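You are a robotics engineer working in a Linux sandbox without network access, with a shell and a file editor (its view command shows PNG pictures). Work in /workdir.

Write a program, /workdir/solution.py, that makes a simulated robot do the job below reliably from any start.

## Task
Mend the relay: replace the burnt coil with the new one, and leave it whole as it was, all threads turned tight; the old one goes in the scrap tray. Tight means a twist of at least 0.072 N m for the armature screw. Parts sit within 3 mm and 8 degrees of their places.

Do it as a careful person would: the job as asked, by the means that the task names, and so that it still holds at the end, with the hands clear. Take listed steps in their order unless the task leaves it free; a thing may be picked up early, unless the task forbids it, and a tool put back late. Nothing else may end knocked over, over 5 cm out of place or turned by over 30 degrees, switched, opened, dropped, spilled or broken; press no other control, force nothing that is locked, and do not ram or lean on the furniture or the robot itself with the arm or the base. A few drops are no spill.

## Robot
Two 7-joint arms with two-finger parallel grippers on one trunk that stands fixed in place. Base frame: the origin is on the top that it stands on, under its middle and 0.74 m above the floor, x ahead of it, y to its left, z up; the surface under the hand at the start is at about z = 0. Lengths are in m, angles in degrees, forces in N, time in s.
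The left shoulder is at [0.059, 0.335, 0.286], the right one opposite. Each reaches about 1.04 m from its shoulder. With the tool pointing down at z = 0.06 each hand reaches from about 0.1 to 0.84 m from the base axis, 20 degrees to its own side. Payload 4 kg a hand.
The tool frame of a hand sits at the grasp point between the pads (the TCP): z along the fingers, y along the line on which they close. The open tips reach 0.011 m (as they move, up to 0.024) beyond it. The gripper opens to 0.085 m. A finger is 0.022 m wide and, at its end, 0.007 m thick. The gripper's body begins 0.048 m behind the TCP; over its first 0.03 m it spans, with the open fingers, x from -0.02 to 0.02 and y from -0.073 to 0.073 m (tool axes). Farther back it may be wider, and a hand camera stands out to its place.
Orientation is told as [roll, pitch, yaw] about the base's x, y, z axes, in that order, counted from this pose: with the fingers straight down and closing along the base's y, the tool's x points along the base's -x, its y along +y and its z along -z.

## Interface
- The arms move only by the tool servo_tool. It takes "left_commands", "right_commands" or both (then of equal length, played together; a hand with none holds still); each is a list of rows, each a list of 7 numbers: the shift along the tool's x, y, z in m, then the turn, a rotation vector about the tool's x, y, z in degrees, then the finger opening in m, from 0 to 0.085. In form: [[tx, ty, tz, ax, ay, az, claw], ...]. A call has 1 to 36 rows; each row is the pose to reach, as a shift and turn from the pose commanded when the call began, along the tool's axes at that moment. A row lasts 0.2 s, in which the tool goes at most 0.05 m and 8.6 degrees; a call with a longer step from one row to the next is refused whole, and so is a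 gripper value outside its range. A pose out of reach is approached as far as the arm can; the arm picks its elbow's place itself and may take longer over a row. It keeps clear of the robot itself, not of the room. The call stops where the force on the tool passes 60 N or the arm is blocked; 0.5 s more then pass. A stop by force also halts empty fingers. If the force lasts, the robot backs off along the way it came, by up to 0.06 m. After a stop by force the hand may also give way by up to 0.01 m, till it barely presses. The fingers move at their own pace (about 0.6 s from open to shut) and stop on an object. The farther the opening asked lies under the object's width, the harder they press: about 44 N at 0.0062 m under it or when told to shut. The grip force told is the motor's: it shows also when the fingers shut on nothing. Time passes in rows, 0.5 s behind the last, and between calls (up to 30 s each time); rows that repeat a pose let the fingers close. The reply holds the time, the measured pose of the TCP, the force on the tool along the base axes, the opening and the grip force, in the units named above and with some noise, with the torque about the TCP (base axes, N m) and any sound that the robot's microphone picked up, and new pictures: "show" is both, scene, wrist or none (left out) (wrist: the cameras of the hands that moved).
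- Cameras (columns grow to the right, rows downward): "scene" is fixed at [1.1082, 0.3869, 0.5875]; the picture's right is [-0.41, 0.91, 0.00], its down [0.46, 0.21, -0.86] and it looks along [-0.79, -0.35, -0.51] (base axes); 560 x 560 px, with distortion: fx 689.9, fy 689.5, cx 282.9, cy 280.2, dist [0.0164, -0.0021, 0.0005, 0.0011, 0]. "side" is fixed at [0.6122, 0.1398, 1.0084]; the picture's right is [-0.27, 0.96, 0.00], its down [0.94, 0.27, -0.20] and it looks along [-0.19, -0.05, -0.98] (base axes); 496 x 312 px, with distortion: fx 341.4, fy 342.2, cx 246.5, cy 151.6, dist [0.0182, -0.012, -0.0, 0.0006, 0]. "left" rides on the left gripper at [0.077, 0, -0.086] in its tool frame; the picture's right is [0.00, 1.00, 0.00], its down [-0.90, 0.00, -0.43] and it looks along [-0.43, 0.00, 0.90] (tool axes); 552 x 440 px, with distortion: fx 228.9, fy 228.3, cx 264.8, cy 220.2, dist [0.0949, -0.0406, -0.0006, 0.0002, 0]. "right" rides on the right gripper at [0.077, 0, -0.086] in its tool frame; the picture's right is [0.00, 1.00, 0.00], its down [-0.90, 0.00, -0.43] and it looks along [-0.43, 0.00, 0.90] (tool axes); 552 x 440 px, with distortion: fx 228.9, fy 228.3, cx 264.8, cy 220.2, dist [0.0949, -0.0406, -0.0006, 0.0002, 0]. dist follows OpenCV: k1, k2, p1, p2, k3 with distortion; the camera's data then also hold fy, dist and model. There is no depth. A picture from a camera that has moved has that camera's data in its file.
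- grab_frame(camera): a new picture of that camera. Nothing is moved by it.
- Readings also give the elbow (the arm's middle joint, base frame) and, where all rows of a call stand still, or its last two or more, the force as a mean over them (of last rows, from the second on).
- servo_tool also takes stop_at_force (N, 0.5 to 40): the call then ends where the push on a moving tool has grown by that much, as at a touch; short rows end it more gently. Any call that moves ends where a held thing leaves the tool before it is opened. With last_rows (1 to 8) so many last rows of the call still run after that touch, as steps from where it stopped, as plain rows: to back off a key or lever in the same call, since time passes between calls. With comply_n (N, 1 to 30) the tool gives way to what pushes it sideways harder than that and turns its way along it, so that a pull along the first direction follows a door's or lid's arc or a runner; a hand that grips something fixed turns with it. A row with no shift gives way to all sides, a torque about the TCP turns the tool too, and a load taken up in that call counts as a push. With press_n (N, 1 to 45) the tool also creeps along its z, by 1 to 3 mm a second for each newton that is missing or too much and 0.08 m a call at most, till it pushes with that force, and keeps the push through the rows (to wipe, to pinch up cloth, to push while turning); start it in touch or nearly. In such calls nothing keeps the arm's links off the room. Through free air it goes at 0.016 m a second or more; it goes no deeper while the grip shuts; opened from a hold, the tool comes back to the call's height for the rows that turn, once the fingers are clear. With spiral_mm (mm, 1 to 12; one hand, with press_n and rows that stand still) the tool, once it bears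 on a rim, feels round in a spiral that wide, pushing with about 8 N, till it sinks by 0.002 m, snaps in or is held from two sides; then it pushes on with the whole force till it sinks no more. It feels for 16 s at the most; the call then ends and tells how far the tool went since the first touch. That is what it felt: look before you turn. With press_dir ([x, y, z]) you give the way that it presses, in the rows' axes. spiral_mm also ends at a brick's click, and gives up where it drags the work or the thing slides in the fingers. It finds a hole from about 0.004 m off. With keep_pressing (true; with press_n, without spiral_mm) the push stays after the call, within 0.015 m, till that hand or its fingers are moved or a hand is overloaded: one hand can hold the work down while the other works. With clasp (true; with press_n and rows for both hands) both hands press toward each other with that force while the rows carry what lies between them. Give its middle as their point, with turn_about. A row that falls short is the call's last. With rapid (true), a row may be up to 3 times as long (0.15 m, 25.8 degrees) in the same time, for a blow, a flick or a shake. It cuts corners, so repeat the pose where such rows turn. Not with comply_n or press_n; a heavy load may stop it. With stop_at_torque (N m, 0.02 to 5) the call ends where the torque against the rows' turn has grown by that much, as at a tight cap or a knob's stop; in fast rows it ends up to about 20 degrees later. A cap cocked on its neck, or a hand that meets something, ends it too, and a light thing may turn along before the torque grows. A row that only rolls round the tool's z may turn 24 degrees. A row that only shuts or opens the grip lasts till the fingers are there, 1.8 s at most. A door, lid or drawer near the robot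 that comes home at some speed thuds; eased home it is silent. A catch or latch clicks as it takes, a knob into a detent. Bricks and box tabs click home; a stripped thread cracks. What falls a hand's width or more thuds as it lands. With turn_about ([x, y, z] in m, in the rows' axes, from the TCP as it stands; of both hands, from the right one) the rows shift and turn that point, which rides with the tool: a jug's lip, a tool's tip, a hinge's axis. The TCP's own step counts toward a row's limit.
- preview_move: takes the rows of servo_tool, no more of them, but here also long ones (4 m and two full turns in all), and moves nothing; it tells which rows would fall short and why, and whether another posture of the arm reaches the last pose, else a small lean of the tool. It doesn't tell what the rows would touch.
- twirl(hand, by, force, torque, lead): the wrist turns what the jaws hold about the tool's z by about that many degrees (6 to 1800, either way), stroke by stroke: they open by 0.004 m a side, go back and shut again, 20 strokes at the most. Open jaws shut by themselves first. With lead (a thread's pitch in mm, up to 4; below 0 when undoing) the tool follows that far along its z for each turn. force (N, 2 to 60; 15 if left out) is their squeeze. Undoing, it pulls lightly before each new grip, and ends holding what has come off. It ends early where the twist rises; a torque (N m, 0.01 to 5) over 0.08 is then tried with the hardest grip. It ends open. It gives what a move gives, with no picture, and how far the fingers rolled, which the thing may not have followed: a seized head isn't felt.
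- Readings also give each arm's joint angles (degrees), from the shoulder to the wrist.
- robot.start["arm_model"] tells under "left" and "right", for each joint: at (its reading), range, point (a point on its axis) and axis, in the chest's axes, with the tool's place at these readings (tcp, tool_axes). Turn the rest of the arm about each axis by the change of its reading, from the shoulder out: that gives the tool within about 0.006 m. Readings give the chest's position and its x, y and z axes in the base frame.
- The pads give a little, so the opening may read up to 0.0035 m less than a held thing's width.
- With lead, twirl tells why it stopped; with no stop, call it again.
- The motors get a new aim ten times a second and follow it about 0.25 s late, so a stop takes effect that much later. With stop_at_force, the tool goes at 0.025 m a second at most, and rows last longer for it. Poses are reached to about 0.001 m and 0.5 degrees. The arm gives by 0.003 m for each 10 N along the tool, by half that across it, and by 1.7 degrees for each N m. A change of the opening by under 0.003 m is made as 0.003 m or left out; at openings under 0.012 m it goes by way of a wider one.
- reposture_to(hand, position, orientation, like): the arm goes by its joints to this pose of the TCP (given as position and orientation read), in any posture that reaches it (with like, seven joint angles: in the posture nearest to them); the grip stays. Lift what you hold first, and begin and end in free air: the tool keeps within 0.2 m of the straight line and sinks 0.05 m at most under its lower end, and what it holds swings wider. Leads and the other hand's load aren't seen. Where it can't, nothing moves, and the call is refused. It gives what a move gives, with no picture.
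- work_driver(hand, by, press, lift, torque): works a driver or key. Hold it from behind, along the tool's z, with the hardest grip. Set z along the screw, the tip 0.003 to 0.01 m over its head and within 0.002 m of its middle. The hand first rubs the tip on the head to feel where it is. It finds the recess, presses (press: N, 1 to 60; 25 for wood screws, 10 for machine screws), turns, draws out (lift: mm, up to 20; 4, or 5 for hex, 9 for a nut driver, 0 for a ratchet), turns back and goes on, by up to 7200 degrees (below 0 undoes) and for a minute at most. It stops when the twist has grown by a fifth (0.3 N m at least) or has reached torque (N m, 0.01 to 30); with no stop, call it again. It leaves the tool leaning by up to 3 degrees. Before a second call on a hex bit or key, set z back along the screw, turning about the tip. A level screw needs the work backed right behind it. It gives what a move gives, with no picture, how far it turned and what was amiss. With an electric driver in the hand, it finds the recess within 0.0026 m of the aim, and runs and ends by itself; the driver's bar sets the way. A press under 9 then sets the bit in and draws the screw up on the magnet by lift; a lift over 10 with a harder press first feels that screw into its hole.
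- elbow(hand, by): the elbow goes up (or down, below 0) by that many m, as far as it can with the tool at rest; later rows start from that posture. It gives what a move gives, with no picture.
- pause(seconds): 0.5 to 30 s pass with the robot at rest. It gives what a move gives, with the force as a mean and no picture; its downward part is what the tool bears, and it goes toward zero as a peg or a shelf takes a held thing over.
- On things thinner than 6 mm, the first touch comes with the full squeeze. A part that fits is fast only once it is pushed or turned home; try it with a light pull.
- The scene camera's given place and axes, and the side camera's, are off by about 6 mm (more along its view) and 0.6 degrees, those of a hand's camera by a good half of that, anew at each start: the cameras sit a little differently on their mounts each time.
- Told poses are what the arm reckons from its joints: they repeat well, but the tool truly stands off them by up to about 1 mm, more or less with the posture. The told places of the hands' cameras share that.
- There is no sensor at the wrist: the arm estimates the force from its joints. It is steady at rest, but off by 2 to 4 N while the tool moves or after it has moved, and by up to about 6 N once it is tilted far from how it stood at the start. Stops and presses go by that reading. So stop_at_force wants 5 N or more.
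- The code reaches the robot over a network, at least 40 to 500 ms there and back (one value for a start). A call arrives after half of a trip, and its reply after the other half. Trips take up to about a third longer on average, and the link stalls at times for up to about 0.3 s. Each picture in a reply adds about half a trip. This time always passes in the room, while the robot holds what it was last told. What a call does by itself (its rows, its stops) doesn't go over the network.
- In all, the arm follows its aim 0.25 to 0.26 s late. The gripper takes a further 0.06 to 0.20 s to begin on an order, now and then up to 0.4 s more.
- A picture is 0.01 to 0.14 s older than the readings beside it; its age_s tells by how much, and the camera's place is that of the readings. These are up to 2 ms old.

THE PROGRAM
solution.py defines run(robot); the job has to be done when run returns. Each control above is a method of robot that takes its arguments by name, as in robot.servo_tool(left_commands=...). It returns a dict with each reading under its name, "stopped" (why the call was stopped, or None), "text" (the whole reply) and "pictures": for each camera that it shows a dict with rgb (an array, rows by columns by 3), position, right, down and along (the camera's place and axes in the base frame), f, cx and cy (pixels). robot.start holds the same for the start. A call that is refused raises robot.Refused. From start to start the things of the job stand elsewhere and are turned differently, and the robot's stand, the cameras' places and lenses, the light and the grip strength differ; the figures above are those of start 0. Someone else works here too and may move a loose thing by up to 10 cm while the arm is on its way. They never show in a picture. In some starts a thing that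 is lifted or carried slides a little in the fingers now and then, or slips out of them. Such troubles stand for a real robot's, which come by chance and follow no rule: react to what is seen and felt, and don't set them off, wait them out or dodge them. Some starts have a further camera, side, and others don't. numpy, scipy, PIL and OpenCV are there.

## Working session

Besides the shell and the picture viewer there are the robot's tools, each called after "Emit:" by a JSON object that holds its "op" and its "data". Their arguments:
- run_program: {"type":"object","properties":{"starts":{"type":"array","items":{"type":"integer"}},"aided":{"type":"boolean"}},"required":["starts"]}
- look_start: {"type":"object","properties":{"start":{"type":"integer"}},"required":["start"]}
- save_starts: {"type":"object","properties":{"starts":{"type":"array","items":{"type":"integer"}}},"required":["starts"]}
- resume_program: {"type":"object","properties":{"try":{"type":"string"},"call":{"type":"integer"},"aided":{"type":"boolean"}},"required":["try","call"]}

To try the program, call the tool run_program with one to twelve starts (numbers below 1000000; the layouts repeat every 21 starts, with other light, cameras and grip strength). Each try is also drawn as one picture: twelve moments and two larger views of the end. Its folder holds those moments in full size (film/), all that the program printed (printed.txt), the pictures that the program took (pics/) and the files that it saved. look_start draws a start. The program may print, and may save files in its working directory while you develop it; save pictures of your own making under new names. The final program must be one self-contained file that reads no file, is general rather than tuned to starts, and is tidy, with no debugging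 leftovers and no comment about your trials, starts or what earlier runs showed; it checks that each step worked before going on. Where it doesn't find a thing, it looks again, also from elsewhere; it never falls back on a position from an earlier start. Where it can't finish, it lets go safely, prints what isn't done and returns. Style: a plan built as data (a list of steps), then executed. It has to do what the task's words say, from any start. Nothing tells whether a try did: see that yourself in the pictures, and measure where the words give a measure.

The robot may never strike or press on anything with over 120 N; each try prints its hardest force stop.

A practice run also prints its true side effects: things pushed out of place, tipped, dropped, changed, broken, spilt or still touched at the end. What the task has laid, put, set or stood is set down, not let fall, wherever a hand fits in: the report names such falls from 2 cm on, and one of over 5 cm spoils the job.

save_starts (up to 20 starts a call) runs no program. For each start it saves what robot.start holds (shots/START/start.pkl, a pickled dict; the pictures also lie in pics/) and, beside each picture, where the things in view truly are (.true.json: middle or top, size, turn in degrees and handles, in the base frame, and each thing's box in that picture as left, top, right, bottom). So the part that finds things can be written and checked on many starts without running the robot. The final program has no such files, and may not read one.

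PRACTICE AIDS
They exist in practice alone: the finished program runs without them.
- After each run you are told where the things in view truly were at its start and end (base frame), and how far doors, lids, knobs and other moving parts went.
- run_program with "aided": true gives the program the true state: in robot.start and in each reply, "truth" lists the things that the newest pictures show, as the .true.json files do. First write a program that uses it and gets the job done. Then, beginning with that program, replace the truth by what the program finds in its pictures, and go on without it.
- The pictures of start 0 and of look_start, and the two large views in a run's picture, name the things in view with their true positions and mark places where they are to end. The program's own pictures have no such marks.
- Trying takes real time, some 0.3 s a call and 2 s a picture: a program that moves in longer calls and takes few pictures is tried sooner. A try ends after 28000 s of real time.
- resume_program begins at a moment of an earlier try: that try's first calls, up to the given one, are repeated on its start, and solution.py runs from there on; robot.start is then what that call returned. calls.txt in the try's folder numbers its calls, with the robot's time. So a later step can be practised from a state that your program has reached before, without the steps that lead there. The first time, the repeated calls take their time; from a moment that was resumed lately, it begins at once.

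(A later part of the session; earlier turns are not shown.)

View /workdir/m.png

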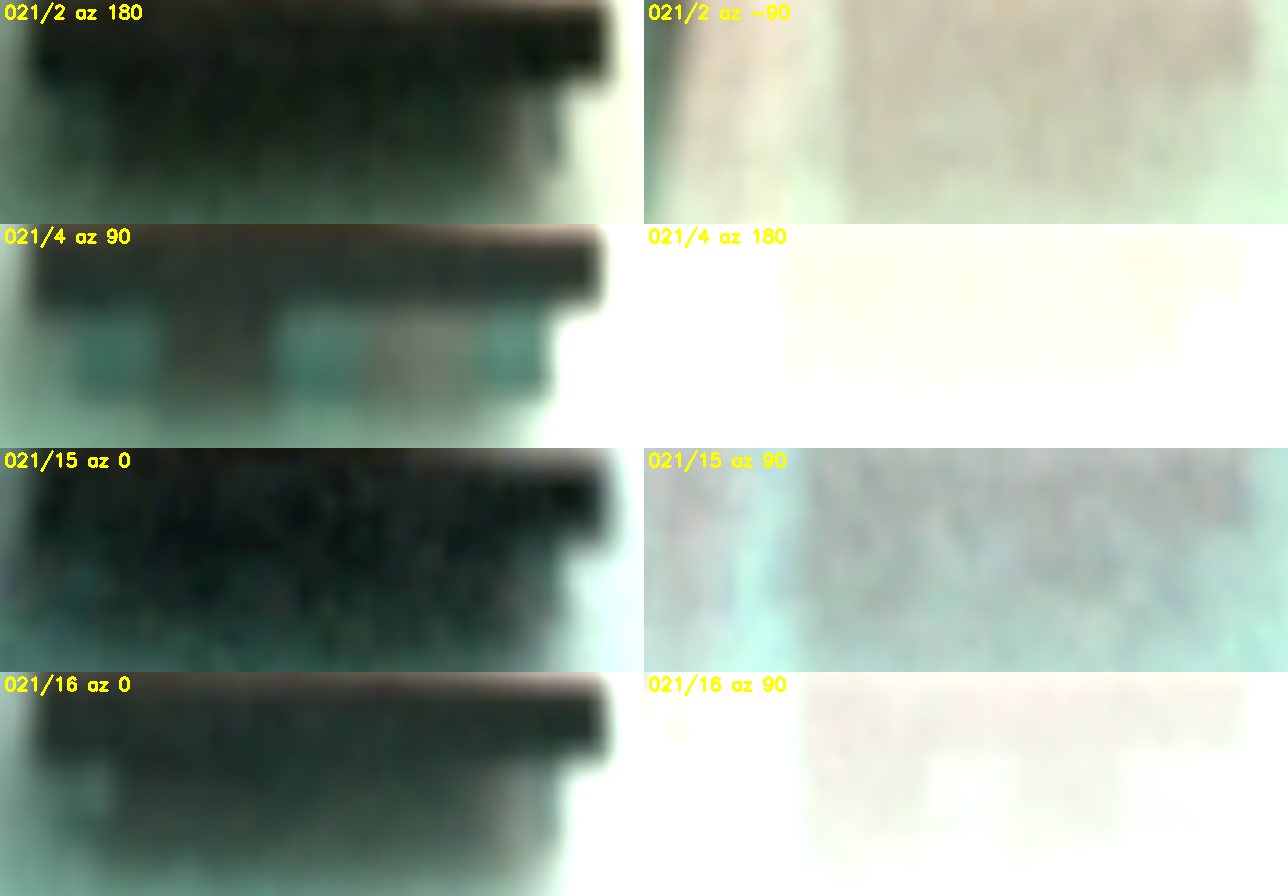

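```bash
cd /workdir && ls -la . dev && wc -l dev/m_*.py && cat dev/m_geom.py dev/m_hand.py
```

```text
.:
total 4608
drwxr-xr-x  8 agent agent    4096 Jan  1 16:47 .
drwxr-xr-x 22 root  root     4096 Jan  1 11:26 ..
drwxr-xr-x  2 agent agent    4096 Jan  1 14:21 __pycache__
drwxr-xr-x  2 agent agent    4096 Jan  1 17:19 dev
-rw-r--r--  1 agent agent  604710 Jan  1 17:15 m.png
-rw-r--r--  1 agent agent 4050945 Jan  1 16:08 m1.png
-rw-r--r--  1 agent agent     713 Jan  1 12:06 montage.py
drwxr-xr-x  2 agent agent    4096 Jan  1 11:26 pics
-rwxr-xr-x  1 agent agent      65 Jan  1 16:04 py
drwxr-xr-x 32 agent agent    4096 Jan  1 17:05 runs
drwxr-xr-x 22 agent agent    4096 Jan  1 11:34 shots
-rw-r--r--  1 agent agent   13090 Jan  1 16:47 solution.py
drwxr-xr-x  3 agent agent    4096 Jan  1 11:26 start0

dev:
total 168
drwxr-xr-x 2 agent agent  4096 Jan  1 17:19 .
drwxr-xr-x 8 agent agent  4096 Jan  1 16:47 ..
-rw-r--r-- 1 agent agent 12730 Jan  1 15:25 a_job.py
-rw-r--r-- 1 agent agent  2436 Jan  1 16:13 a_log.py
-rw-r--r-- 1 agent agent  4289 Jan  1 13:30 base.py
-rw-r--r-- 1 agent agent   909 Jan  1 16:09 cal.py
-rw-r--r-- 1 agent agent  1649 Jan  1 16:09 cal2.py
-rw-r--r-- 1 agent agent  1493 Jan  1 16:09 chk.py
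-rw-r--r-- 1 agent agent   932 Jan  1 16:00 data.py
-rw-r--r-- 1 agent agent  2952 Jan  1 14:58 kin.py
-rw-r--r-- 1 agent agent  5059 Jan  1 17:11 lab.py
-rw-r--r-- 1 agent agent  4634 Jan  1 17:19 m_find.py
-rw-r--r-- 1 agent agent  3956 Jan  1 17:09 m_geom.py
-rw-r--r-- 1 agent agent  7347 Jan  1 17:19 m_hand.py
-rw-r--r-- 1 agent agent  3089 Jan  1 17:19 m_parts.py
-rw-r--r-- 1 agent agent  6908 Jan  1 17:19 m_shape.py
-rw-r--r-- 1 agent agent  9418 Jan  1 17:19 m_view.py
-rwxr-xr-x 1 agent agent    62 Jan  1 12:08 mk.sh
-rw-r--r-- 1 agent agent  5506 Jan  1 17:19 old_hand.py
-rw-r--r-- 1 agent agent 18098 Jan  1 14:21 p1.py
-rw-r--r-- 1 agent agent  1962 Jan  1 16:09 parts.py
-rw-r--r-- 1 agent agent  2177 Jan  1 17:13 parts2.py
-rw-r--r-- 1 agent agent   768 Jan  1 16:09 tip.py
-rwxr-xr-x 1 agent agent   807 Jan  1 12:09 v.py
-rw-r--r-- 1 agent agent  7512 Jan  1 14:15 vis0.py
-rw-r--r-- 1 agent agent   992 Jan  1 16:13 x_tq.py
   92 dev/m_find.py
  137 dev/m_geom.py
  175 dev/m_hand.py
   46 dev/m_parts.py
  140 dev/m_shape.py
  177 dev/m_view.py
  767 total
import functools
import math

import cv2
import numpy as np
from scipy.spatial.transform import Rotation

DOWN = np.diag([-1.0, 1.0, -1.0])
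STILL = np.eye(4)


class Retry(Exception):
    """A step went wrong in a way that another attempt can mend."""


class Slipped(Retry):
    """The held thing is no longer between the fingers."""


class Stuck(Exception):
    """The job cannot go on."""


# ---------------------------------------------------------------- geometry

def vec(*v):
    return np.array(v, float)


def norm(v):
    return float(np.linalg.norm(v))


def rot(*degrees):
    return cv2.Rodrigues(np.radians(vec(*degrees)))[0]


def rotvec(R):
    return np.degrees(Rotation.from_matrix(R[:3, :3]).as_rotvec())


def frame(p=(0, 0, 0), R=np.eye(3)):
    T = np.eye(4)
    T[:3, :3], T[:3, 3] = R, p
    return T


def shift(x=0, y=0, z=0):
    return frame((x, y, z))


def turn(x=0, y=0, z=0):
    return frame(R=rot(x, y, z))


def inv(T):
    return frame(-T[:3, :3].T @ T[:3, 3], T[:3, :3].T)


def apply(T, points):
    return np.asarray(points, float) @ T[:3, :3].T + T[:3, 3]


def facing(roll=0, pitch=0, yaw=0):
    """Tool axes for an orientation as the robot tells it."""
    return Rotation.from_euler('xyz', [roll, pitch, yaw], degrees=True).as_matrix() @ DOWN


def down(p, yaw=0, pitch=0):
    return frame(p, facing(0, pitch, yaw))


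def flat(x, y, z=0, yaw=0):
    return frame((x, y, z), rot(0, 0, yaw))


def at_height(T, z):
    return frame((T[0, 3], T[1, 3], z), T[:3, :3])


def heading(T):
    return math.degrees(math.atan2(T[1, 0], T[0, 0]))


def twist_about_z(R):
    return math.degrees(math.atan2(R[1, 0] - R[0, 1], R[0, 0] + R[1, 1]))


def wrap(angle, period=360):
    return (angle + period / 2) % period - period / 2


class Arm:
    """Kinematics of one arm, to choose elbow-up postures."""

    def __init__(self, start, side):
        model, chest = start['arm_model'][side], vec(*start['chest position'])
        self.sense = 1 if side == 'left' else -1
        self.rest = vec(*model['at'])
        self.limit = np.array(model['range'], float)
        self.points = np.array(model['point']) + chest
        self.axes = np.array([vec(*a) / norm(a) for a in model['axis']])
        axes = Rotation.from_matrix(np.array(model['tool_axes']).T).as_matrix()
        self.tool = frame(vec(*model['tcp']) + chest, axes)
        self.shoulder = self.points[1]

    def forward(self, joints):
        T, points, axes = np.eye(4), [], []
        for p, a, change in zip(self.points, self.axes, joints - self.rest):
            points.append(apply(T, p))
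            axes.append(T[:3, :3] @ a)
            R = rot(*(a * change))
            T = T @ frame(p - R @ p, R)
        return T @ self.tool, np.array(points), np.array(axes)

    def posture(self, goal):
        """Joint angles for a tool pose, the elbow as high as the limits allow, or None."""
        wrist = goal[:3, 3] - 0.31 * goal[:3, 2] - self.shoulder
        q = vec(-self.sense * math.degrees(math.atan2(wrist[1], wrist[0])), 30, 0, 90, 0, 60, 0)
        q[6] = self.sense * twist_about_z(self.forward(q)[0][:3, :3].T @ goal[:3, :3])
        free = [0, 1, 3, 4, 5, 6]
        for swivel in (0, 15, -15, 30, -30):
            q[2] = swivel
            for _ in range(40):
                T, points, axes = self.forward(q)
                error = np.r_[goal[:3, 3] - T[:3, 3], 0.3 * np.radians(rotvec(goal[:3, :3] @ T[:3, :3].T))]
                if norm(error) < 1e-4:
                    break
                J = np.vstack([np.cross(axes, T[:3, 3] - points).T, 0.3 * axes.T])[:, free]
                step = np.degrees(J.T @ np.linalg.solve(J @ J.T + 1e-4 * np.eye(6), error))
                q[free] += step * min(1, 17 / np.abs(step).max())
            else:
                return None
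            q = wrap(q)
            if (q > self.limit[:, 0] + 4).all() and (q < self.limit[:, 1] - 4).all():
                return q
        return None


# ---------------------------------------------------------------- motion

WIDE = 0.085
SAFE_HEIGHT = 0.18


class Link:
    """The robot's controls and its newest readings."""

    def __init__(self, robot):
        self.robot, self.readings = robot, robot.start

    def call(self, control, **arguments):
        reply = getattr(self.robot, control)(**arguments)
        self.readings = reply
        return reply


class Hand:
    """One arm with its gripper and camera. Poses are given as the left arm reckons them."""

    def __init__(self, link, side):
        self.link, self.side = link, side
        self.arm = Arm(link.robot.start, side)
        self.offset = np.zeros(3)
        picture = link.robot.start['pictures'][side]
        axes = Rotation.from_matrix(np.array([picture[k] for k in ('right', 'down', 'along')]).T).as_matrix()
        self.mount = inv(self.pose) @ frame(picture['position'], axes)
        self.opening = WIDE
        self.part = self.held = self.held_width = None

    def read(self, name):
        return self.link.readings[f'{self.side}_{name}']

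    @property
    def pose(self):
        return frame(self.read('position') - self.offset, facing(*self.read('orientation')))

    @property
    def width(self):
        return self.read('gripper_width')

    def reaches(self, goal):
        return self.arm.posture(goal) is not None

    def take(self, part, held):
        self.part, self.held, self.held_width = part, held, self.width

    def check_hold(self):
        if self.part:
            self.part.pose = self.pose @ self.held
            if self.width < self.held_width - 0.006 or 'left the tool' in (self.link.readings['stopped'] or ''):
                part, self.part = self.part, None
                part.lose()
                raise Slipped(f'the {part.name} slipped from the {self.side} hand')

    def send(self, steps, **options):
        rows = [[float(v) for v in (*D[:3, 3], *rotvec(D), self.opening)] for D in steps]
        reply = self.link.call('servo_tool', **{f'{self.side}_commands': rows}, **options)
        self.check_hold()
        return reply

    def path(self, goals, step, degrees):
        """Eased straight legs through the goals, rolling the way that the wrist has room for."""
        at, wrist, poses = self.pose, self.read('joint angles')[6], []
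        for goal in goals:
            R = at[:3, :3].T @ goal[:3, :3]
            roll = twist_about_z(R)
            swing = rotvec(R @ rot(0, 0, -roll))
            if abs(wrist + self.arm.sense * roll) > 200:
                roll -= math.copysign(360, roll)
            wrist += self.arm.sense * roll
            way = goal[:3, 3] - at[:3, 3]
            count = math.ceil(1.3 * max(norm(way) / step, math.hypot(norm(swing), roll) / degrees, 0.5))
            for u in np.linspace(0, 1, count + 1)[1:]:
                u -= 0.3 * math.sin(2 * math.pi * u) / (2 * math.pi)
                poses.append(frame(at[:3, 3] + u * way, at[:3, :3] @ rot(*(u * swing)) @ rot(0, 0, u * roll)))
            at = goal
        return poses

    def move(self, *goals, step=None, rest=0, show=None):
        poses = self.path(goals, step or (0.025 if self.part else 0.045), 8) + [goals[-1]] * rest
        base = self.pose
        while poses:
            n = 1
            while n < min(36, len(poses)) and norm(rotvec(inv(base) @ poses[n])) < 170:
                n += 1
            part, poses = poses[:n], poses[n:]
            reply = self.send([inv(base) @ T for T in part], **({'show': show} if show and not poses else {}))
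            base = part[-1]
            if reply['stopped']:
                raise Retry(f'the {self.side} hand was stopped: {reply["stopped"]}')
        miss = inv(goals[-1]) @ self.pose
        if norm(miss[:3, 3]) > 0.006 or norm(rotvec(miss)) > 3:
            raise Retry(f'the {self.side} hand fell short of its goal')
        return reply

    def travel(self, goal):
        """Through free air to a pose, ending with the elbow up."""
        joints = self.arm.posture(goal)
        if joints is None:
            raise Retry(f'a pose is out of the {self.side} hand\'s reach')
        angles = Rotation.from_matrix(goal[:3, :3] @ DOWN).as_euler('xyz', degrees=True)
        try:
            reply = self.link.call('reposture_to', hand=self.side, position=(goal[:3, 3] + self.offset).tolist(),
                                   orientation=angles.tolist(), like=joints.tolist())
        except self.link.robot.Refused:
            self.move(goal)
            return
        self.check_hold()
        if reply['stopped']:
            raise Retry(f'the {self.side} arm was stopped: {reply["stopped"]}')

    def rise(self, height):
        if self.pose[2, 3] < height - 0.002:
            self.move(at_height(self.pose, height))

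    def go(self, goal):
        """Up, across above everything, and down to a pose."""
        self.rise(SAFE_HEIGHT)
        self.travel(at_height(goal, max(goal[2, 3], SAFE_HEIGHT)))
        if goal[2, 3] < SAFE_HEIGHT:
            self.move(goal)

    def settle(self, goal, point=(0, 0, 0), tolerance=0.0004):
        """Bring a point that rides with the tool to where it is at the goal."""
        for _ in range(3):
            error = apply(goal, point) - apply(self.pose, point)
            if not tolerance < norm(error) < 0.01:
                break
            self.send([frame(self.pose[:3, :3].T @ error * 0.8)] * 3)

    def slide(self, rise, step, **options):
        """Straight up or down."""
        way = self.pose[2, :3] * rise
        count = min(36, math.ceil(abs(rise) / step))
        return self.send([frame(way * (i + 1) / count) for i in range(count)], **options)

    def lower(self, height):
        """Feel the way down to a touch that is expected at this height; gives how far above it the hand ends."""
        if self.pose[2, 3] > height + 0.012:
            self.slide(height + 0.01 - self.pose[2, 3], 0.003, stop_at_force=6)
        for _ in range(4):
            before = self.pose[2, 3]
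            stopped = self.slide(max(height - 0.012 - before, -0.03), 0.001, stop_at_force=5)['stopped']
            if self.pose[2, 3] < height + 0.002 or stopped and self.pose[2, 3] > before - 0.001:
                break
        return self.pose[2, 3] - height

    def press(self, force, **options):
        return self.send([STILL] * 5, press_n=force, **options)

    def grip(self, opening):
        self.opening, self.part = opening, None
        self.send([STILL] * 2)

    def look(self, *goals):
        if goals:
            reply = self.move(*goals, rest=2, show='wrist')
        else:
            reply = self.send([STILL] * 2, show='wrist')
        return View(reply['pictures'][self.side], self)

    def aimed(self, target, distance, axes):
        """The tool pose with these axes whose camera has the target in the middle of its picture."""
        return frame(target - axes @ apply(self.mount, (0, 0, distance)), axes)

    def leaning(self, target, lean=None, roll=0):
        """Tool axes that point down and away from the shoulder; with no roll the camera is on the far side."""
        away = target[:2] - self.arm.shoulder[:2]
        if lean is None:
            lean = np.clip((norm(away) - 0.64) * 190, 0, 45)
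        return facing(0, -lean, math.degrees(math.atan2(away[1], away[0]))) @ rot(0, 0, 180 + roll)
```

```bash
cd /workdir && cat dev/m_shape.py dev/m_view.py
```

```text
# ---------------------------------------------------------------- shapes (given in mm, kept in m)

class Box:
    def __init__(self, x, y, z, colour=None):
        self.low, self.high = np.array([x, y, z], float).T / 1000
        self.colour = colour

    def edges(self, eye, gap):
        """Points on the edges that face the eye, and the edges' directions."""
        points, ways = [], []
        for a, b, c in ((0, 1, 2), (1, 2, 0), (2, 0, 1)):
            count = int((self.high[a] - self.low[a]) / gap + 0.3)
            for i, u in ((-1, self.low[b]), (1, self.high[b])):
                for j, w in ((-1, self.low[c]), (1, self.high[c])):
                    if i * (eye[b] - u) > 0 or j * (eye[c] - w) > 0:
                        p = np.zeros((count, 3))
                        p[:, a], p[:, b], p[:, c] = spread(self.low[a], self.high[a], count), u, w
                        points.append(p)
                        ways.append(np.tile(np.eye(3)[a], (count, 1)))
        return np.vstack(points or [np.zeros((0, 3))]), np.vstack(ways or [np.zeros((0, 3))])

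    def skin(self, gap):
        ticks = [np.r_[a, spread(a, b, max(1, int((b - a) / gap))), b] for a, b in zip(self.low, self.high)]
        grid = np.stack(np.meshgrid(*ticks), -1).reshape(-1, 3)
        return grid[((grid == self.low) | (grid == self.high)).sum(1) == 1]

    def hides(self, points, eye):
        way = eye - points + 1e-12
        a, b = (self.low + 2e-5 - points) / way, (self.high - 2e-5 - points) / way
        return np.maximum(np.minimum(a, b).max(1), 0) < np.minimum(np.maximum(a, b).min(1), 1)


class Round:
    """A cylinder or cone along z; rims tells which of its two ends show as a line."""

    def __init__(self, radius, z, colour=None, at=(0, 0), rims=(True, True)):
        self.radius, self.z, self.at = np.ones(2) * radius / 1000, vec(*z) / 1000, vec(*at) / 1000
        self.colour, self.rims = colour, rims
        self.low = vec(*(self.at - self.radius.max()), self.z[0])
        self.high = vec(*(self.at + self.radius.max()), self.z[1])

    def ring(self, radius, z, gap):
        angle = np.linspace(0, 2 * np.pi, max(6, int(2 * np.pi * radius / gap)), endpoint=False)
        out = np.c_[np.cos(angle), np.sin(angle), 0 * angle]
        return vec(*self.at, z) + radius * out, np.cross((0, 0, 1), out)

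    def edges(self, eye, gap):
        parts = [self.ring(r, z, gap) for r, z, shown in zip(self.radius, self.z, self.rims) if shown]
        side = eye[:2] - self.at
        slope = (self.radius[1] - self.radius[0]) / (self.z[1] - self.z[0])
        graze = (self.radius[0] + slope * (eye[2] - self.z[0])) / max(norm(side), 1e-9)
        for sign in (-1, 1) if abs(graze) < 0.9 else ():
            angle = math.atan2(side[1], side[0]) + sign * math.acos(graze)
            a, b = np.c_[self.at + np.outer(self.radius, (math.cos(angle), math.sin(angle))), self.z]
            u = spread(0, 1, int(norm(b - a) / gap + 0.3))
            parts.append((a + np.outer(u, b - a), np.tile((b - a) / norm(b - a), (len(u), 1))))
        return tuple(np.vstack([np.zeros((0, 3))] + [part[i] for part in parts]) for i in (0, 1))

    def skin(self, gap):
        u = spread(0, 1, max(1, int((self.z[1] - self.z[0]) / gap)))
        rings = list(zip(np.interp(u, (0, 1), self.radius), np.interp(u, (0, 1), self.z)))
        rings += [(0.65 * r, z) for r, z in zip(self.radius, self.z)]
        return np.vstack([self.ring(r, z, gap)[0] for r, z in rings])

    def hides(self, points, eye):
        way, q = eye - points + 1e-12, points[:, :2] - self.at
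        slope = (self.radius[1] - self.radius[0]) / (self.z[1] - self.z[0])
        r, dr = self.radius[0] - 2e-5 + slope * (points[:, 2] - self.z[0]), slope * way[:, 2]
        u, v = ((z - points[:, 2]) / way[:, 2] for z in self.z + (2e-5, -2e-5))
        first, last = np.maximum(np.minimum(u, v), 0), np.minimum(np.maximum(u, v), 1)
        a = (way[:, :2] ** 2).sum(1) - dr * dr
        b = (q * way[:, :2]).sum(1) - r * dr
        c = (q * q).sum(1) - r * r
        nearest = np.clip(-b / np.where(abs(a) < 1e-12, 1e-12, a), first, last)
        return (first < last) & np.any([a * t * t + 2 * b * t + c < 0 for t in (first, nearest, last)], 0)


def spread(low, high, count):
    return low + (high - low) * (np.arange(count) + 1) / (count + 1)


def hidden(solids, points, eye):
    return np.any([np.zeros(len(points), bool)] + [s.hides(points, eye) for s in solids if s.colour != 'clear'], 0)


def fingers(width):
    """What of the gripper may be in its camera's way."""
    half, tip = 500 * width, 22 - 14 * (width / 0.085) ** 2
    solids = [Box((-40, 30), (-45, 45), (-80, -50))]
    for s in (-1, 1):
        solids.append(Box((-12, 12), sorted((s * (half - 0.3), s * (half + 10))), (tip - 40, tip + 1)))
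        solids.append(Box((-21, 21), sorted((s * (half + 1), s * 75)), (-70, tip - 33)))
    return solids


def hand_points(width):
    """Points all over the gripper, its camera and the wrist."""
    solids = fingers(width)[1:] + [Box((-35, 35), (-42, 42), (-130, -75)), Box((58, 96), (-22, 22), (-108, -70)),
                                   Round(48, (-300, -130))]
    return np.vstack([s.skin(0.1 * norm(s.high - s.low) + 0.005) for s in solids])


def grid(span, step, axes=np.eye(3)[:2]):
    ticks = np.arange(-round(span / step), round(span / step) + 1) * step
    return np.stack(np.meshgrid(*[ticks] * len(axes)), -1).reshape(-1, len(axes)) @ axes


class Part:
    """A thing's shape, and what is known of its pose in the base frame.

    solids show in pictures and unseen ones only take up room. mark is the colour, middle and size
    of the patch that gives it away, period the turn after which it looks the same, faint the
    strength of its edges, sure the likeness that counts as seeing it, and rests its poses on a
    level top, the proper one first.
    """

    def __init__(self, name, solids, unseen=(), mark=None, period=360, faint=1.0, sure=0.42, rests=(STILL,)):
        self.name, self.solids, self.unseen = name, solids, unseen
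        self.period, self.faint, self.sure, self.rests = period, faint, sure, rests
        self.colour, self.mark, self.patch = (mark[0], vec(*mark[1]) / 1000, mark[2] / 1000) if mark else (None,) * 3
        bulk = [*solids, *unseen]
        self.low, self.high = np.min([s.low for s in bulk], 0), np.max([s.high for s in bulk], 0)
        self.middle = (self.low + self.high) / 2
        self.points = np.vstack([s.skin(0.009) for s in bulk])
        self.paint = {}
        for s in solids:
            if s.colour:
                skin = s.skin(0.12 * norm(s.high - s.low))
                self.paint[s.colour] = np.vstack([self.paint.get(s.colour, skin[:0]), skin])
        self.pose = None
        self.state = 'lost'

    @property
    def centre(self):
        return apply(self.pose, self.middle)

    def lose(self):
        self.state = 'lost'


# ---------------------------------------------------------------- pictures

class View:
    """A picture of a hand's camera."""

    def __init__(self, picture, hand):
        self.hand, self.tool, self.fingers = hand, hand.pose, fingers(hand.width)
        self.rgb = picture['rgb'].astype(np.float32)
        self.soft = np.sqrt(self.rgb + 4)
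        self.size = vec(*self.rgb.shape[1::-1])
        self.focal = vec(picture['f'], picture.get('fy', picture['f']))
        self.middle = vec(picture['cx'], picture['cy'])
        self.distortion = vec(*picture.get('dist', [0] * 5))

    @property
    def pose(self):
        return self.tool @ self.hand.mount

    def pixels(self, points):
        """Where points given in the camera's axes show."""
        depth = np.maximum(points[..., 2], 1e-3)
        x, y = points[..., 0] / depth, points[..., 1] / depth
        r = np.minimum(x * x + y * y, 2.5)
        k1, k2, p1, p2, k3 = self.distortion
        gain = 1 + r * (k1 + r * (k2 + r * k3))
        return np.stack([x * gain + 2 * p1 * x * y + p2 * (r + 2 * x * x),
                         y * gain + p1 * (r + 2 * y * y) + 2 * p2 * x * y], -1) * self.focal + self.middle

    def project(self, points):
        return self.pixels(apply(inv(self.pose), points))

    def rays(self, pixels):
        matrix = np.array([[self.focal[0], 0, self.middle[0]], [0, self.focal[1], self.middle[1]], [0, 0, 1]])
        q = cv2.undistortPoints(np.array(pixels, float).reshape(-1, 1, 2), matrix, self.distortion)[:, 0]
        return np.c_[q, np.ones(len(q))]

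    def on_level(self, pixels, height):
        """Where the rays of these pixels meet a level plane."""
        rays = self.rays(pixels) @ self.pose[:3, :3].T
        return self.pose[:3, 3] + rays * (height - self.pose[2, 3]) / np.minimum(rays[:, 2:], -1e-3)

    def sees(self, points):
        """Which of these points are in the picture and not behind the fingers."""
        uv = self.project(points)
        inside = ((uv > 5) & (uv < self.size - 5)).all(1)
        return inside & ~hidden(self.fingers, apply(inv(self.tool), points), self.hand.mount[:3, 3])

    def visible(self, solids, pose, points, others):
        shown = self.sees(apply(pose, points))
        for blockers, place in [(solids, pose), *others]:
            to_local = inv(place)
            shown &= ~hidden(blockers, apply(to_local @ pose, points), apply(to_local, self.pose[:3, 3]))
        return shown

    def outline(self, solids, pose, spacing, others=()):
        """Visible edge points of a shape, so many pixels apart, and the edges' normals in the picture."""
        eye = apply(inv(pose), self.pose[:3, 3])
        parts = [s.edges(eye, spacing * max(norm(eye), 0.1) / self.focal[0]) for s in solids]
        points, ways = (np.vstack([part[i] for part in parts]) for i in (0, 1))
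        along = self.project(apply(pose, points + 1e-3 * ways)) - self.project(apply(pose, points))
        length = np.linalg.norm(along, axis=1)
        keep = length > 0.3e-3 * self.focal[0] / max(norm(eye), 0.2)
        if others is not None:
            keep &= self.visible(solids, pose, points, others)
        return points[keep], along[keep, ::-1] * (1, -1) / length[keep, None]

    def nearest_edges(self, pixels, normals, reach):
        """Offset along each normal to the likeliest edge, and that edge's strength."""
        steps = np.arange(-reach - 1.5, reach + 1.51, 0.5)
        across = normals[:, None, None] * steps[:, None, None]
        along = (normals[:, ::-1] * (1, -1))[:, None, None] * vec(-1.5, 0, 1.5)[:, None]
        profile = sample(self.soft, pixels[:, None, None] + across + along, cv2.INTER_CUBIC).mean(2)
        slope = np.linalg.norm(profile[:, 3:] - profile[:, :-3], axis=2)
        steps = (steps[3:] + steps[:-3]) / 2
        peaks = slope[:, 1:-1] * ((slope[:, 1:-1] >= slope[:, :-2]) & (slope[:, 1:-1] > slope[:, 2:]))
        best = np.argmax(np.sqrt(peaks) * np.exp(-0.25 * (steps[1:-1] / (0.6 * reach)) ** 2), 1)
        rows = np.arange(len(best))
        a, b, c = (slope[rows, best + i] for i in range(3))
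        return steps[best + 1] + np.clip(0.25 * (a - c) / np.minimum(a - 2 * b + c, -1e-6), -0.5, 0.5), peaks[rows, best]

    def open(self):
        """1 where the picture shows the room, 0 on the fingers and along the border."""
        columns, rows = (np.arange(2, n, 4) for n in self.size)
        pixels = np.stack(np.meshgrid(columns, rows), -1).reshape(-1, 2)
        free = self.sees(apply(self.pose, self.rays(pixels))).reshape(len(rows), -1)
        return cv2.resize(free.astype(np.float32), self.rgb.shape[1::-1])

    def tints(self):
        """For each colour, how well each pixel has it, from 0 to 1."""
        r, g, b = cv2.split(cv2.GaussianBlur(self.rgb, None, 0.7) + 2)
        warm, golden, light = (r - g) / (r + g), (g - b) / (g + b), r + g + b
        light /= np.median(light[self.open > 0.5])
        grey = ramp(warm, -0.1, -0.05) * ramp(warm, 0.16, 0.1) * ramp(golden, 0.3, 0.2)
        maps = {'red': ramp(warm, 0.13, 0.21) * ramp(golden, 0.3, 0.2),
                'yellow': ramp(golden, 0.17, 0.3) * ramp(warm, -0.05, 0.02) * ramp(warm, 0.26, 0.19),
                'brown': ramp(warm, 0.06, 0.11) * ramp(warm, 0.32, 0.26) * ramp(light, 1.3, 0.9),
                'dark': np.maximum(grey * ramp(light, 1.3, 0.9), ramp(light, 0.5, 0.35)),
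                'pale': grey * ramp(light, 1.0, 1.3)}
        return {colour: tint * self.open for colour, tint in maps.items()}

    def slopes(self):
        """For each of eight directions, how strong an edge runs across it near each pixel."""
        soft = cv2.GaussianBlur(self.soft, None, 0.8)
        dx, dy = (cv2.Sobel(soft, -1, i, 1 - i, scale=0.2) for i in (1, 0))
        maps = [np.linalg.norm(dx * math.cos(a) + dy * math.sin(a), axis=2) for a in np.arange(8) * np.pi / 8]
        maps = [np.maximum(maps[i] - 1.5 * maps[i - 4], 0) * self.open for i in range(8)]
        return np.array([cv2.GaussianBlur(cv2.dilate(m, np.ones((3, 3))), None, 0.7) for m in maps])

    def blobs(self, colour):
        """Middle and area of each patch of a colour."""
        _, _, stats, middles = cv2.connectedComponentsWithStats((self.tints[colour] > 0.5).astype(np.uint8))
        return [(m, area) for m, area in zip(middles[1:], stats[1:, cv2.CC_STAT_AREA]) if area > 12]

    def cells(self, points, shifts):
        uv = np.clip(self.project(points + shifts[:, None]), 0, self.size - 1).round().astype(int)
        return uv[..., 1], uv[..., 0]

    def likeness(self, part, pose, shifts=np.zeros((1, 3)), others=()):
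        """How much the picture looks like the part at this pose, from 0 to 1, for each of the shifts."""
        others = [(part.unseen, pose), *others]
        points, normals = self.outline(part.solids, pose, 5, others)
        direction = np.round(np.arctan2(normals[:, 1], normals[:, 0]) * 8 / np.pi).astype(int) % 8
        strength = self.slopes[(direction, *self.cells(apply(pose, points), shifts))]
        scores = [np.tanh(strength / part.faint).sum(1) / (len(points) + 8)]
        for colour, skin in part.paint.items():
            skin = skin[self.visible(part.solids, pose, skin, others)]
            if len(skin) > 3:
                scores.append(self.tints[colour][self.cells(apply(pose, skin), shifts)].mean(1))
        return scores[0] * (0.2 + 0.8 * np.mean(scores[1:], 0) if scores[1:] else 1)


def ramp(x, zero, one):
    return np.clip((x - zero) / (one - zero), 0, 1)


def sample(image, pixels, method=cv2.INTER_LINEAR):
    rows = pixels.astype(np.float32).reshape(len(pixels), -1, 2)
    found = cv2.remap(image, rows, None, method, borderMode=cv2.BORDER_REPLICATE)
    return found.reshape(*pixels.shape[:-1], -1)


def nudge(x):
    return frame(x[:3], rot(*x[3:6]))


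def fit_edges(sightings, freedom, reaches=(4, 3, 2, 1.5, 1.5), faint=1.0):
    """Parameters, a priori zero within freedom, that put shapes' edges on those in the pictures.

    A sighting is (view, solids, place, others): place(x) gives the shape's pose for the
    parameters x, and others are the (solids, pose) that may stand in front of it.
    """
    freedom = vec(*freedom)
    x, free = 0 * freedom, np.flatnonzero(freedom)
    for reach in reaches:
        rows = [np.zeros((0, len(free) + 2))]
        for view, solids, place, others in sightings:
            points, normals = view.outline(solids, place(x), 4, others)
            if len(points):
                pixels = view.project(apply(place(x), points))
                moved = [view.project(apply(place(x + 1e-3 * freedom * (np.arange(len(x)) == i)), points))
                         for i in free]
                slopes = ((np.array(moved) - pixels) * normals).sum(2) * 1e3
                rows.append(np.column_stack([*view.nearest_edges(pixels, normals, reach), *slopes]))
        rows = np.vstack(rows)
        offset, strength, J = rows[:, 0], rows[:, 1], rows[:, 2:]
        step = np.zeros(len(free))
        for _ in range(6):
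            weight = np.minimum(strength / faint, 1) / (1 + ((offset - J @ step) / (0.3 * reach)) ** 2) ** 2
            step = np.linalg.solve(J.T @ (weight[:, None] * J) + np.eye(len(free)),
                                   J.T @ (weight * offset) - x[free] / freedom[free])
        x[free] += step * freedom[free]
    return x
```

```bash
cd /workdir && cat dev/m_parts.py dev/m_find.py
```

```text
# ---------------------------------------------------------------- the parts (mm)

NO_RIMS = (False, False)
PADS = [box for s in (-1, 1) for box in (Box((9.8, 9.8), sorted((s * 44.65, s * 50)), (-28.4, 8.5)),
                                         Box((-9.6, -9.6), (s * 42, s * 42), (-28.4, 8.5)),
                                         Box((-9.6, 9.8), (s * 42, s * 42), (8.5, 8.5)))]
BASE = [Box((-80, 80), (-55.1, 55.1), (6.8, 6.8), 'pale'), Box((-47, 47), (-31.2, 31.2), (6.8, 25.7), 'dark'),
        Box((-40.3, 40.3), (-24.5, 24.5), (25.7, 30.7))]
TOP = [Box((-33.9, 37), (-11.1, 11.1), (80, 80)), Box((-4.6, 20.4), (-11, 11), (80, 90), 'red')]
INSIDE = [Round(17, (32, 74), at=(6, 0)), Box((-35, -15), (-13, 13), (30, 77)), Box((30, 37), (-10, 10), (30, 76))]
BLADE = [Round((3, 1.2), (-6, 0), 'dark', rims=(False, True)), Round(3, (-15.4, -6), 'dark', rims=NO_RIMS),
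         Round(2.8, (-101, -15.4), rims=(False, True))]
HANDLE = [Round((13.3, 11), (-106, -101.5), 'red', rims=(False, True)),
          Round((12.7, 13.3), (-127, -106), 'red', rims=(True, False)),
          Round((16.5, 12.7), (-160, -127), 'dark', rims=NO_RIMS),
          Round(16.5, (-187.7, -160), 'dark', rims=(True, False)),
          Round((13, 16.5), (-202, -187.7), 'red', rims=(True, False))]
ARMATURE = [Box((-41, 29), (-11.1, 11.1), (2.9, 2.9), 'pale'), Box((-12.6, 12), (-11.2, 11.2), (2.9, 12.6), 'red'),
            Box((12, 28.9), (4.75, 9.25), (3, 3)), Box((12, 28.9), (-9.25, -4.75), (3, 3))]
STRIP = [Box((-41, 29), (-11, 11), (0, 2))]
LID = [Box((-43.7, 43.7), (-27.5, 27.5), (70.5, 70.5))]
WALLS = [Box((-43.7, 43.7), (-27.5, 27.5), (0, 70.5), 'clear')]
TABS = [Box((-14, 14), (-14, 14), (0, 7))]
TRAY = [box for s in (-1, 1) for box in (Box((-65.5, 65.5), sorted((s * 46, s * 50.8)), (0, 29.2), 'red'),
                                         Box(sorted((s * 60.7, s * 65.5)), (-50.8, 50.8), (0, 29.2), 'red'))]


def coil_shape(colour):
    return [Box((-17.8, 17.8), (-17.8, 17.8), (7.8, 12.3), 'dark'), Round(16.2, (14, 40.2), colour),
            Round(17.8, (40.2, 41.8), 'dark'), Round(4.6, (41.79, 41.81), rims=(False, True))]


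def make_parts():
    driver_rests = (shift(z=0.0115) @ turn(y=93.3) @ shift(z=0.102),)
    coil_rests = (STILL, shift(z=0.0178) @ turn(y=90), shift(z=0.0418) @ turn(y=180))
    armature_rests = (STILL, shift(z=0.0112) @ turn(x=90), shift(z=0.0112) @ turn(x=-90))
    parts = [Part('relay', BASE + TOP, INSIDE, ('red', (8, 0, 88), 28)),
             Part('cover', LID, WALLS, period=180, faint=0.3, sure=0.62),
             Part('armature', ARMATURE, STRIP, ('red', (0, 0, 9), 24), sure=0.55, rests=armature_rests),
             Part('burnt coil', coil_shape('brown'), TABS, ('brown', (0, 0, 26), 26), 90, rests=coil_rests),
             Part('new coil', coil_shape('yellow'), TABS, ('yellow', (0, 0, 26), 26), 90, rests=coil_rests),
             Part('driver', BLADE + HANDLE, (), ('red', (0, 0, -114), 26), rests=driver_rests),
             Part('tray', TRAY, (), ('red', (0, 0, 15), 115), 180)]
    return {part.name: part for part in parts}


# ---------------------------------------------------------------- finding things

def about(part, pose, change, axes=np.eye(3)):
    """The pose after a change that is given in these axes, about the part's middle."""
    pivot = frame(apply(pose, part.middle), axes)
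    return pivot @ change @ inv(pivot) @ pose


def pixel_size(view, point):
    return max(apply(inv(view.pose), point)[2], 0.05) / view.focal[0]


def ranked(part, view, poses, span, others=(), axes=np.eye(3)[:2]):
    """Each pose, shifted by up to span to where it looks most like the part, with that likeness; best first."""
    found = []
    for pose in poses:
        shifts = grid(span, 2.5 * pixel_size(view, apply(pose, part.middle)), axes)
        scores = view.likeness(part, pose, shifts, others)
        found.append((scores.max(), frame(shifts[scores.argmax()]) @ pose))
    return sorted(found, key=lambda item: -item[0])


def refine(part, view, pose, freedom, others=(), axes=np.eye(3)):
    """The pose fitted to the edges, free by so much along and about the axes, and its likeness."""
    def place(x):
        return about(part, pose, nudge(x), axes)

    pose = place(fit_edges([(view, part.solids, place, [(part.unseen, pose), *others])], freedom, faint=part.faint))
    return view.likeness(part, pose, others=others)[0], pose


def turn_step(part, view, point):
    return min(15.0, math.degrees(5 * pixel_size(view, point) / norm(part.high - part.low) * 2))


def guesses(part, view, top, near, radius):
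    """Poses at rest, turned every way, that put the part's mark on a patch of its colour (if it has one)."""
    for rest in part.rests:
        mark = apply(rest, part.mark if part.colour else part.middle)
        if part.colour:
            found = [(view.on_level([pixel], top + mark[2])[0], area) for pixel, area in view.blobs(part.colour)]
            points = [p for p, area in found if 0.3 < math.sqrt(area) * pixel_size(view, p) / part.patch < 1.7]
        else:
            points = vec(*near[:2], top + mark[2]) + grid(min(radius, 0.15), 0.03)
            points = points[view.sees(points)]
        for point in points:
            if norm(point[:2] - near[:2]) < radius:
                period = part.period if abs(rest[2, 2]) > 0.99 else 360
                for yaw in np.arange(0, period, turn_step(part, view, point)):
                    yield flat(*point, yaw) @ frame(-mark) @ rest


def calibrate(hand, relay, views):
    """Find how the hand's camera sits on its mount from views of the relay; gives the relay's pose too."""
    pose = relay.pose.copy()
    pose[:3, 3] = np.median([ranked(relay, view, [pose], 0.015)[0][1][:3, 3] for view in views], 0)

    def through(view, x):
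        return view.pose @ inv(nudge(x[6:])) @ inv(view.pose)

    for reaches, pads in (((7, 6, 5, 4, 3), []), ((4, 3, 2, 2), []), ((3, 3, 2, 1.5, 1.5), views[::2])):
        sightings = [(v, relay.solids, lambda x, v=v: through(v, x) @ pose @ nudge(x), [(relay.unseen, pose)])
                     for v in views]
        sightings += [(v, PADS, lambda x, v=v: through(v, x) @ v.tool, None) for v in pads]
        x = fit_edges(sightings, [0.005, 0.005, 0.0015, 0, 0, 2] + [0.004] * 3 + [0.5] * 3, reaches)
        pose, hand.mount = pose @ nudge(x), hand.mount @ nudge(x[6:])
    return min(view.likeness(relay, pose)[0] for view in views), pose


def in_fingers(part, view, held):
    """The part's pose in the tool's frame, changed only if it has clearly slid or pivoted between the pads."""
    axes = view.tool[:3, :3]
    step = turn_step(part, view, view.tool[:3, 3])
    poses = [view.tool @ turn(y=a) @ held for a in np.arange(-round(35 / step), round(35 / step) + 1) * step]
    starts = [view.tool @ held] + [pose for _, pose in ranked(part, view, poses, 0.014, axes=axes.T[::2])[:3]]
    fits = [refine(part, view, pose, (0.003, 0.0005, 0.003, 0.5, 4, 0.5), axes=axes) for pose in starts]
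    score, pose = max(fits, key=lambda fit: fit[0])
    if score > max(view.likeness(part, starts[0])[0] + 0.13, part.sure):
        return inv(view.tool) @ pose
    return held


def tab_contrast(view, side):
    """How clearly a row of three tabs shows under the edge of a coil's foot that faces along the side's x."""
    across, height = np.meshgrid(np.linspace(-0.0095, 0.0095, 39), np.linspace(0.001, 0.005, 9))
    points = np.stack([np.full_like(across, 0.015), across, height], -1)
    profile = sample(view.soft, view.project(apply(side, points))).mean(0)
    u = across[0] / 0.0124
    terms = np.c_[np.cos(2 * np.pi * u), np.ones_like(u), u, u * u]
    return norm(np.linalg.lstsq(terms, profile, rcond=None)[0][0])
```

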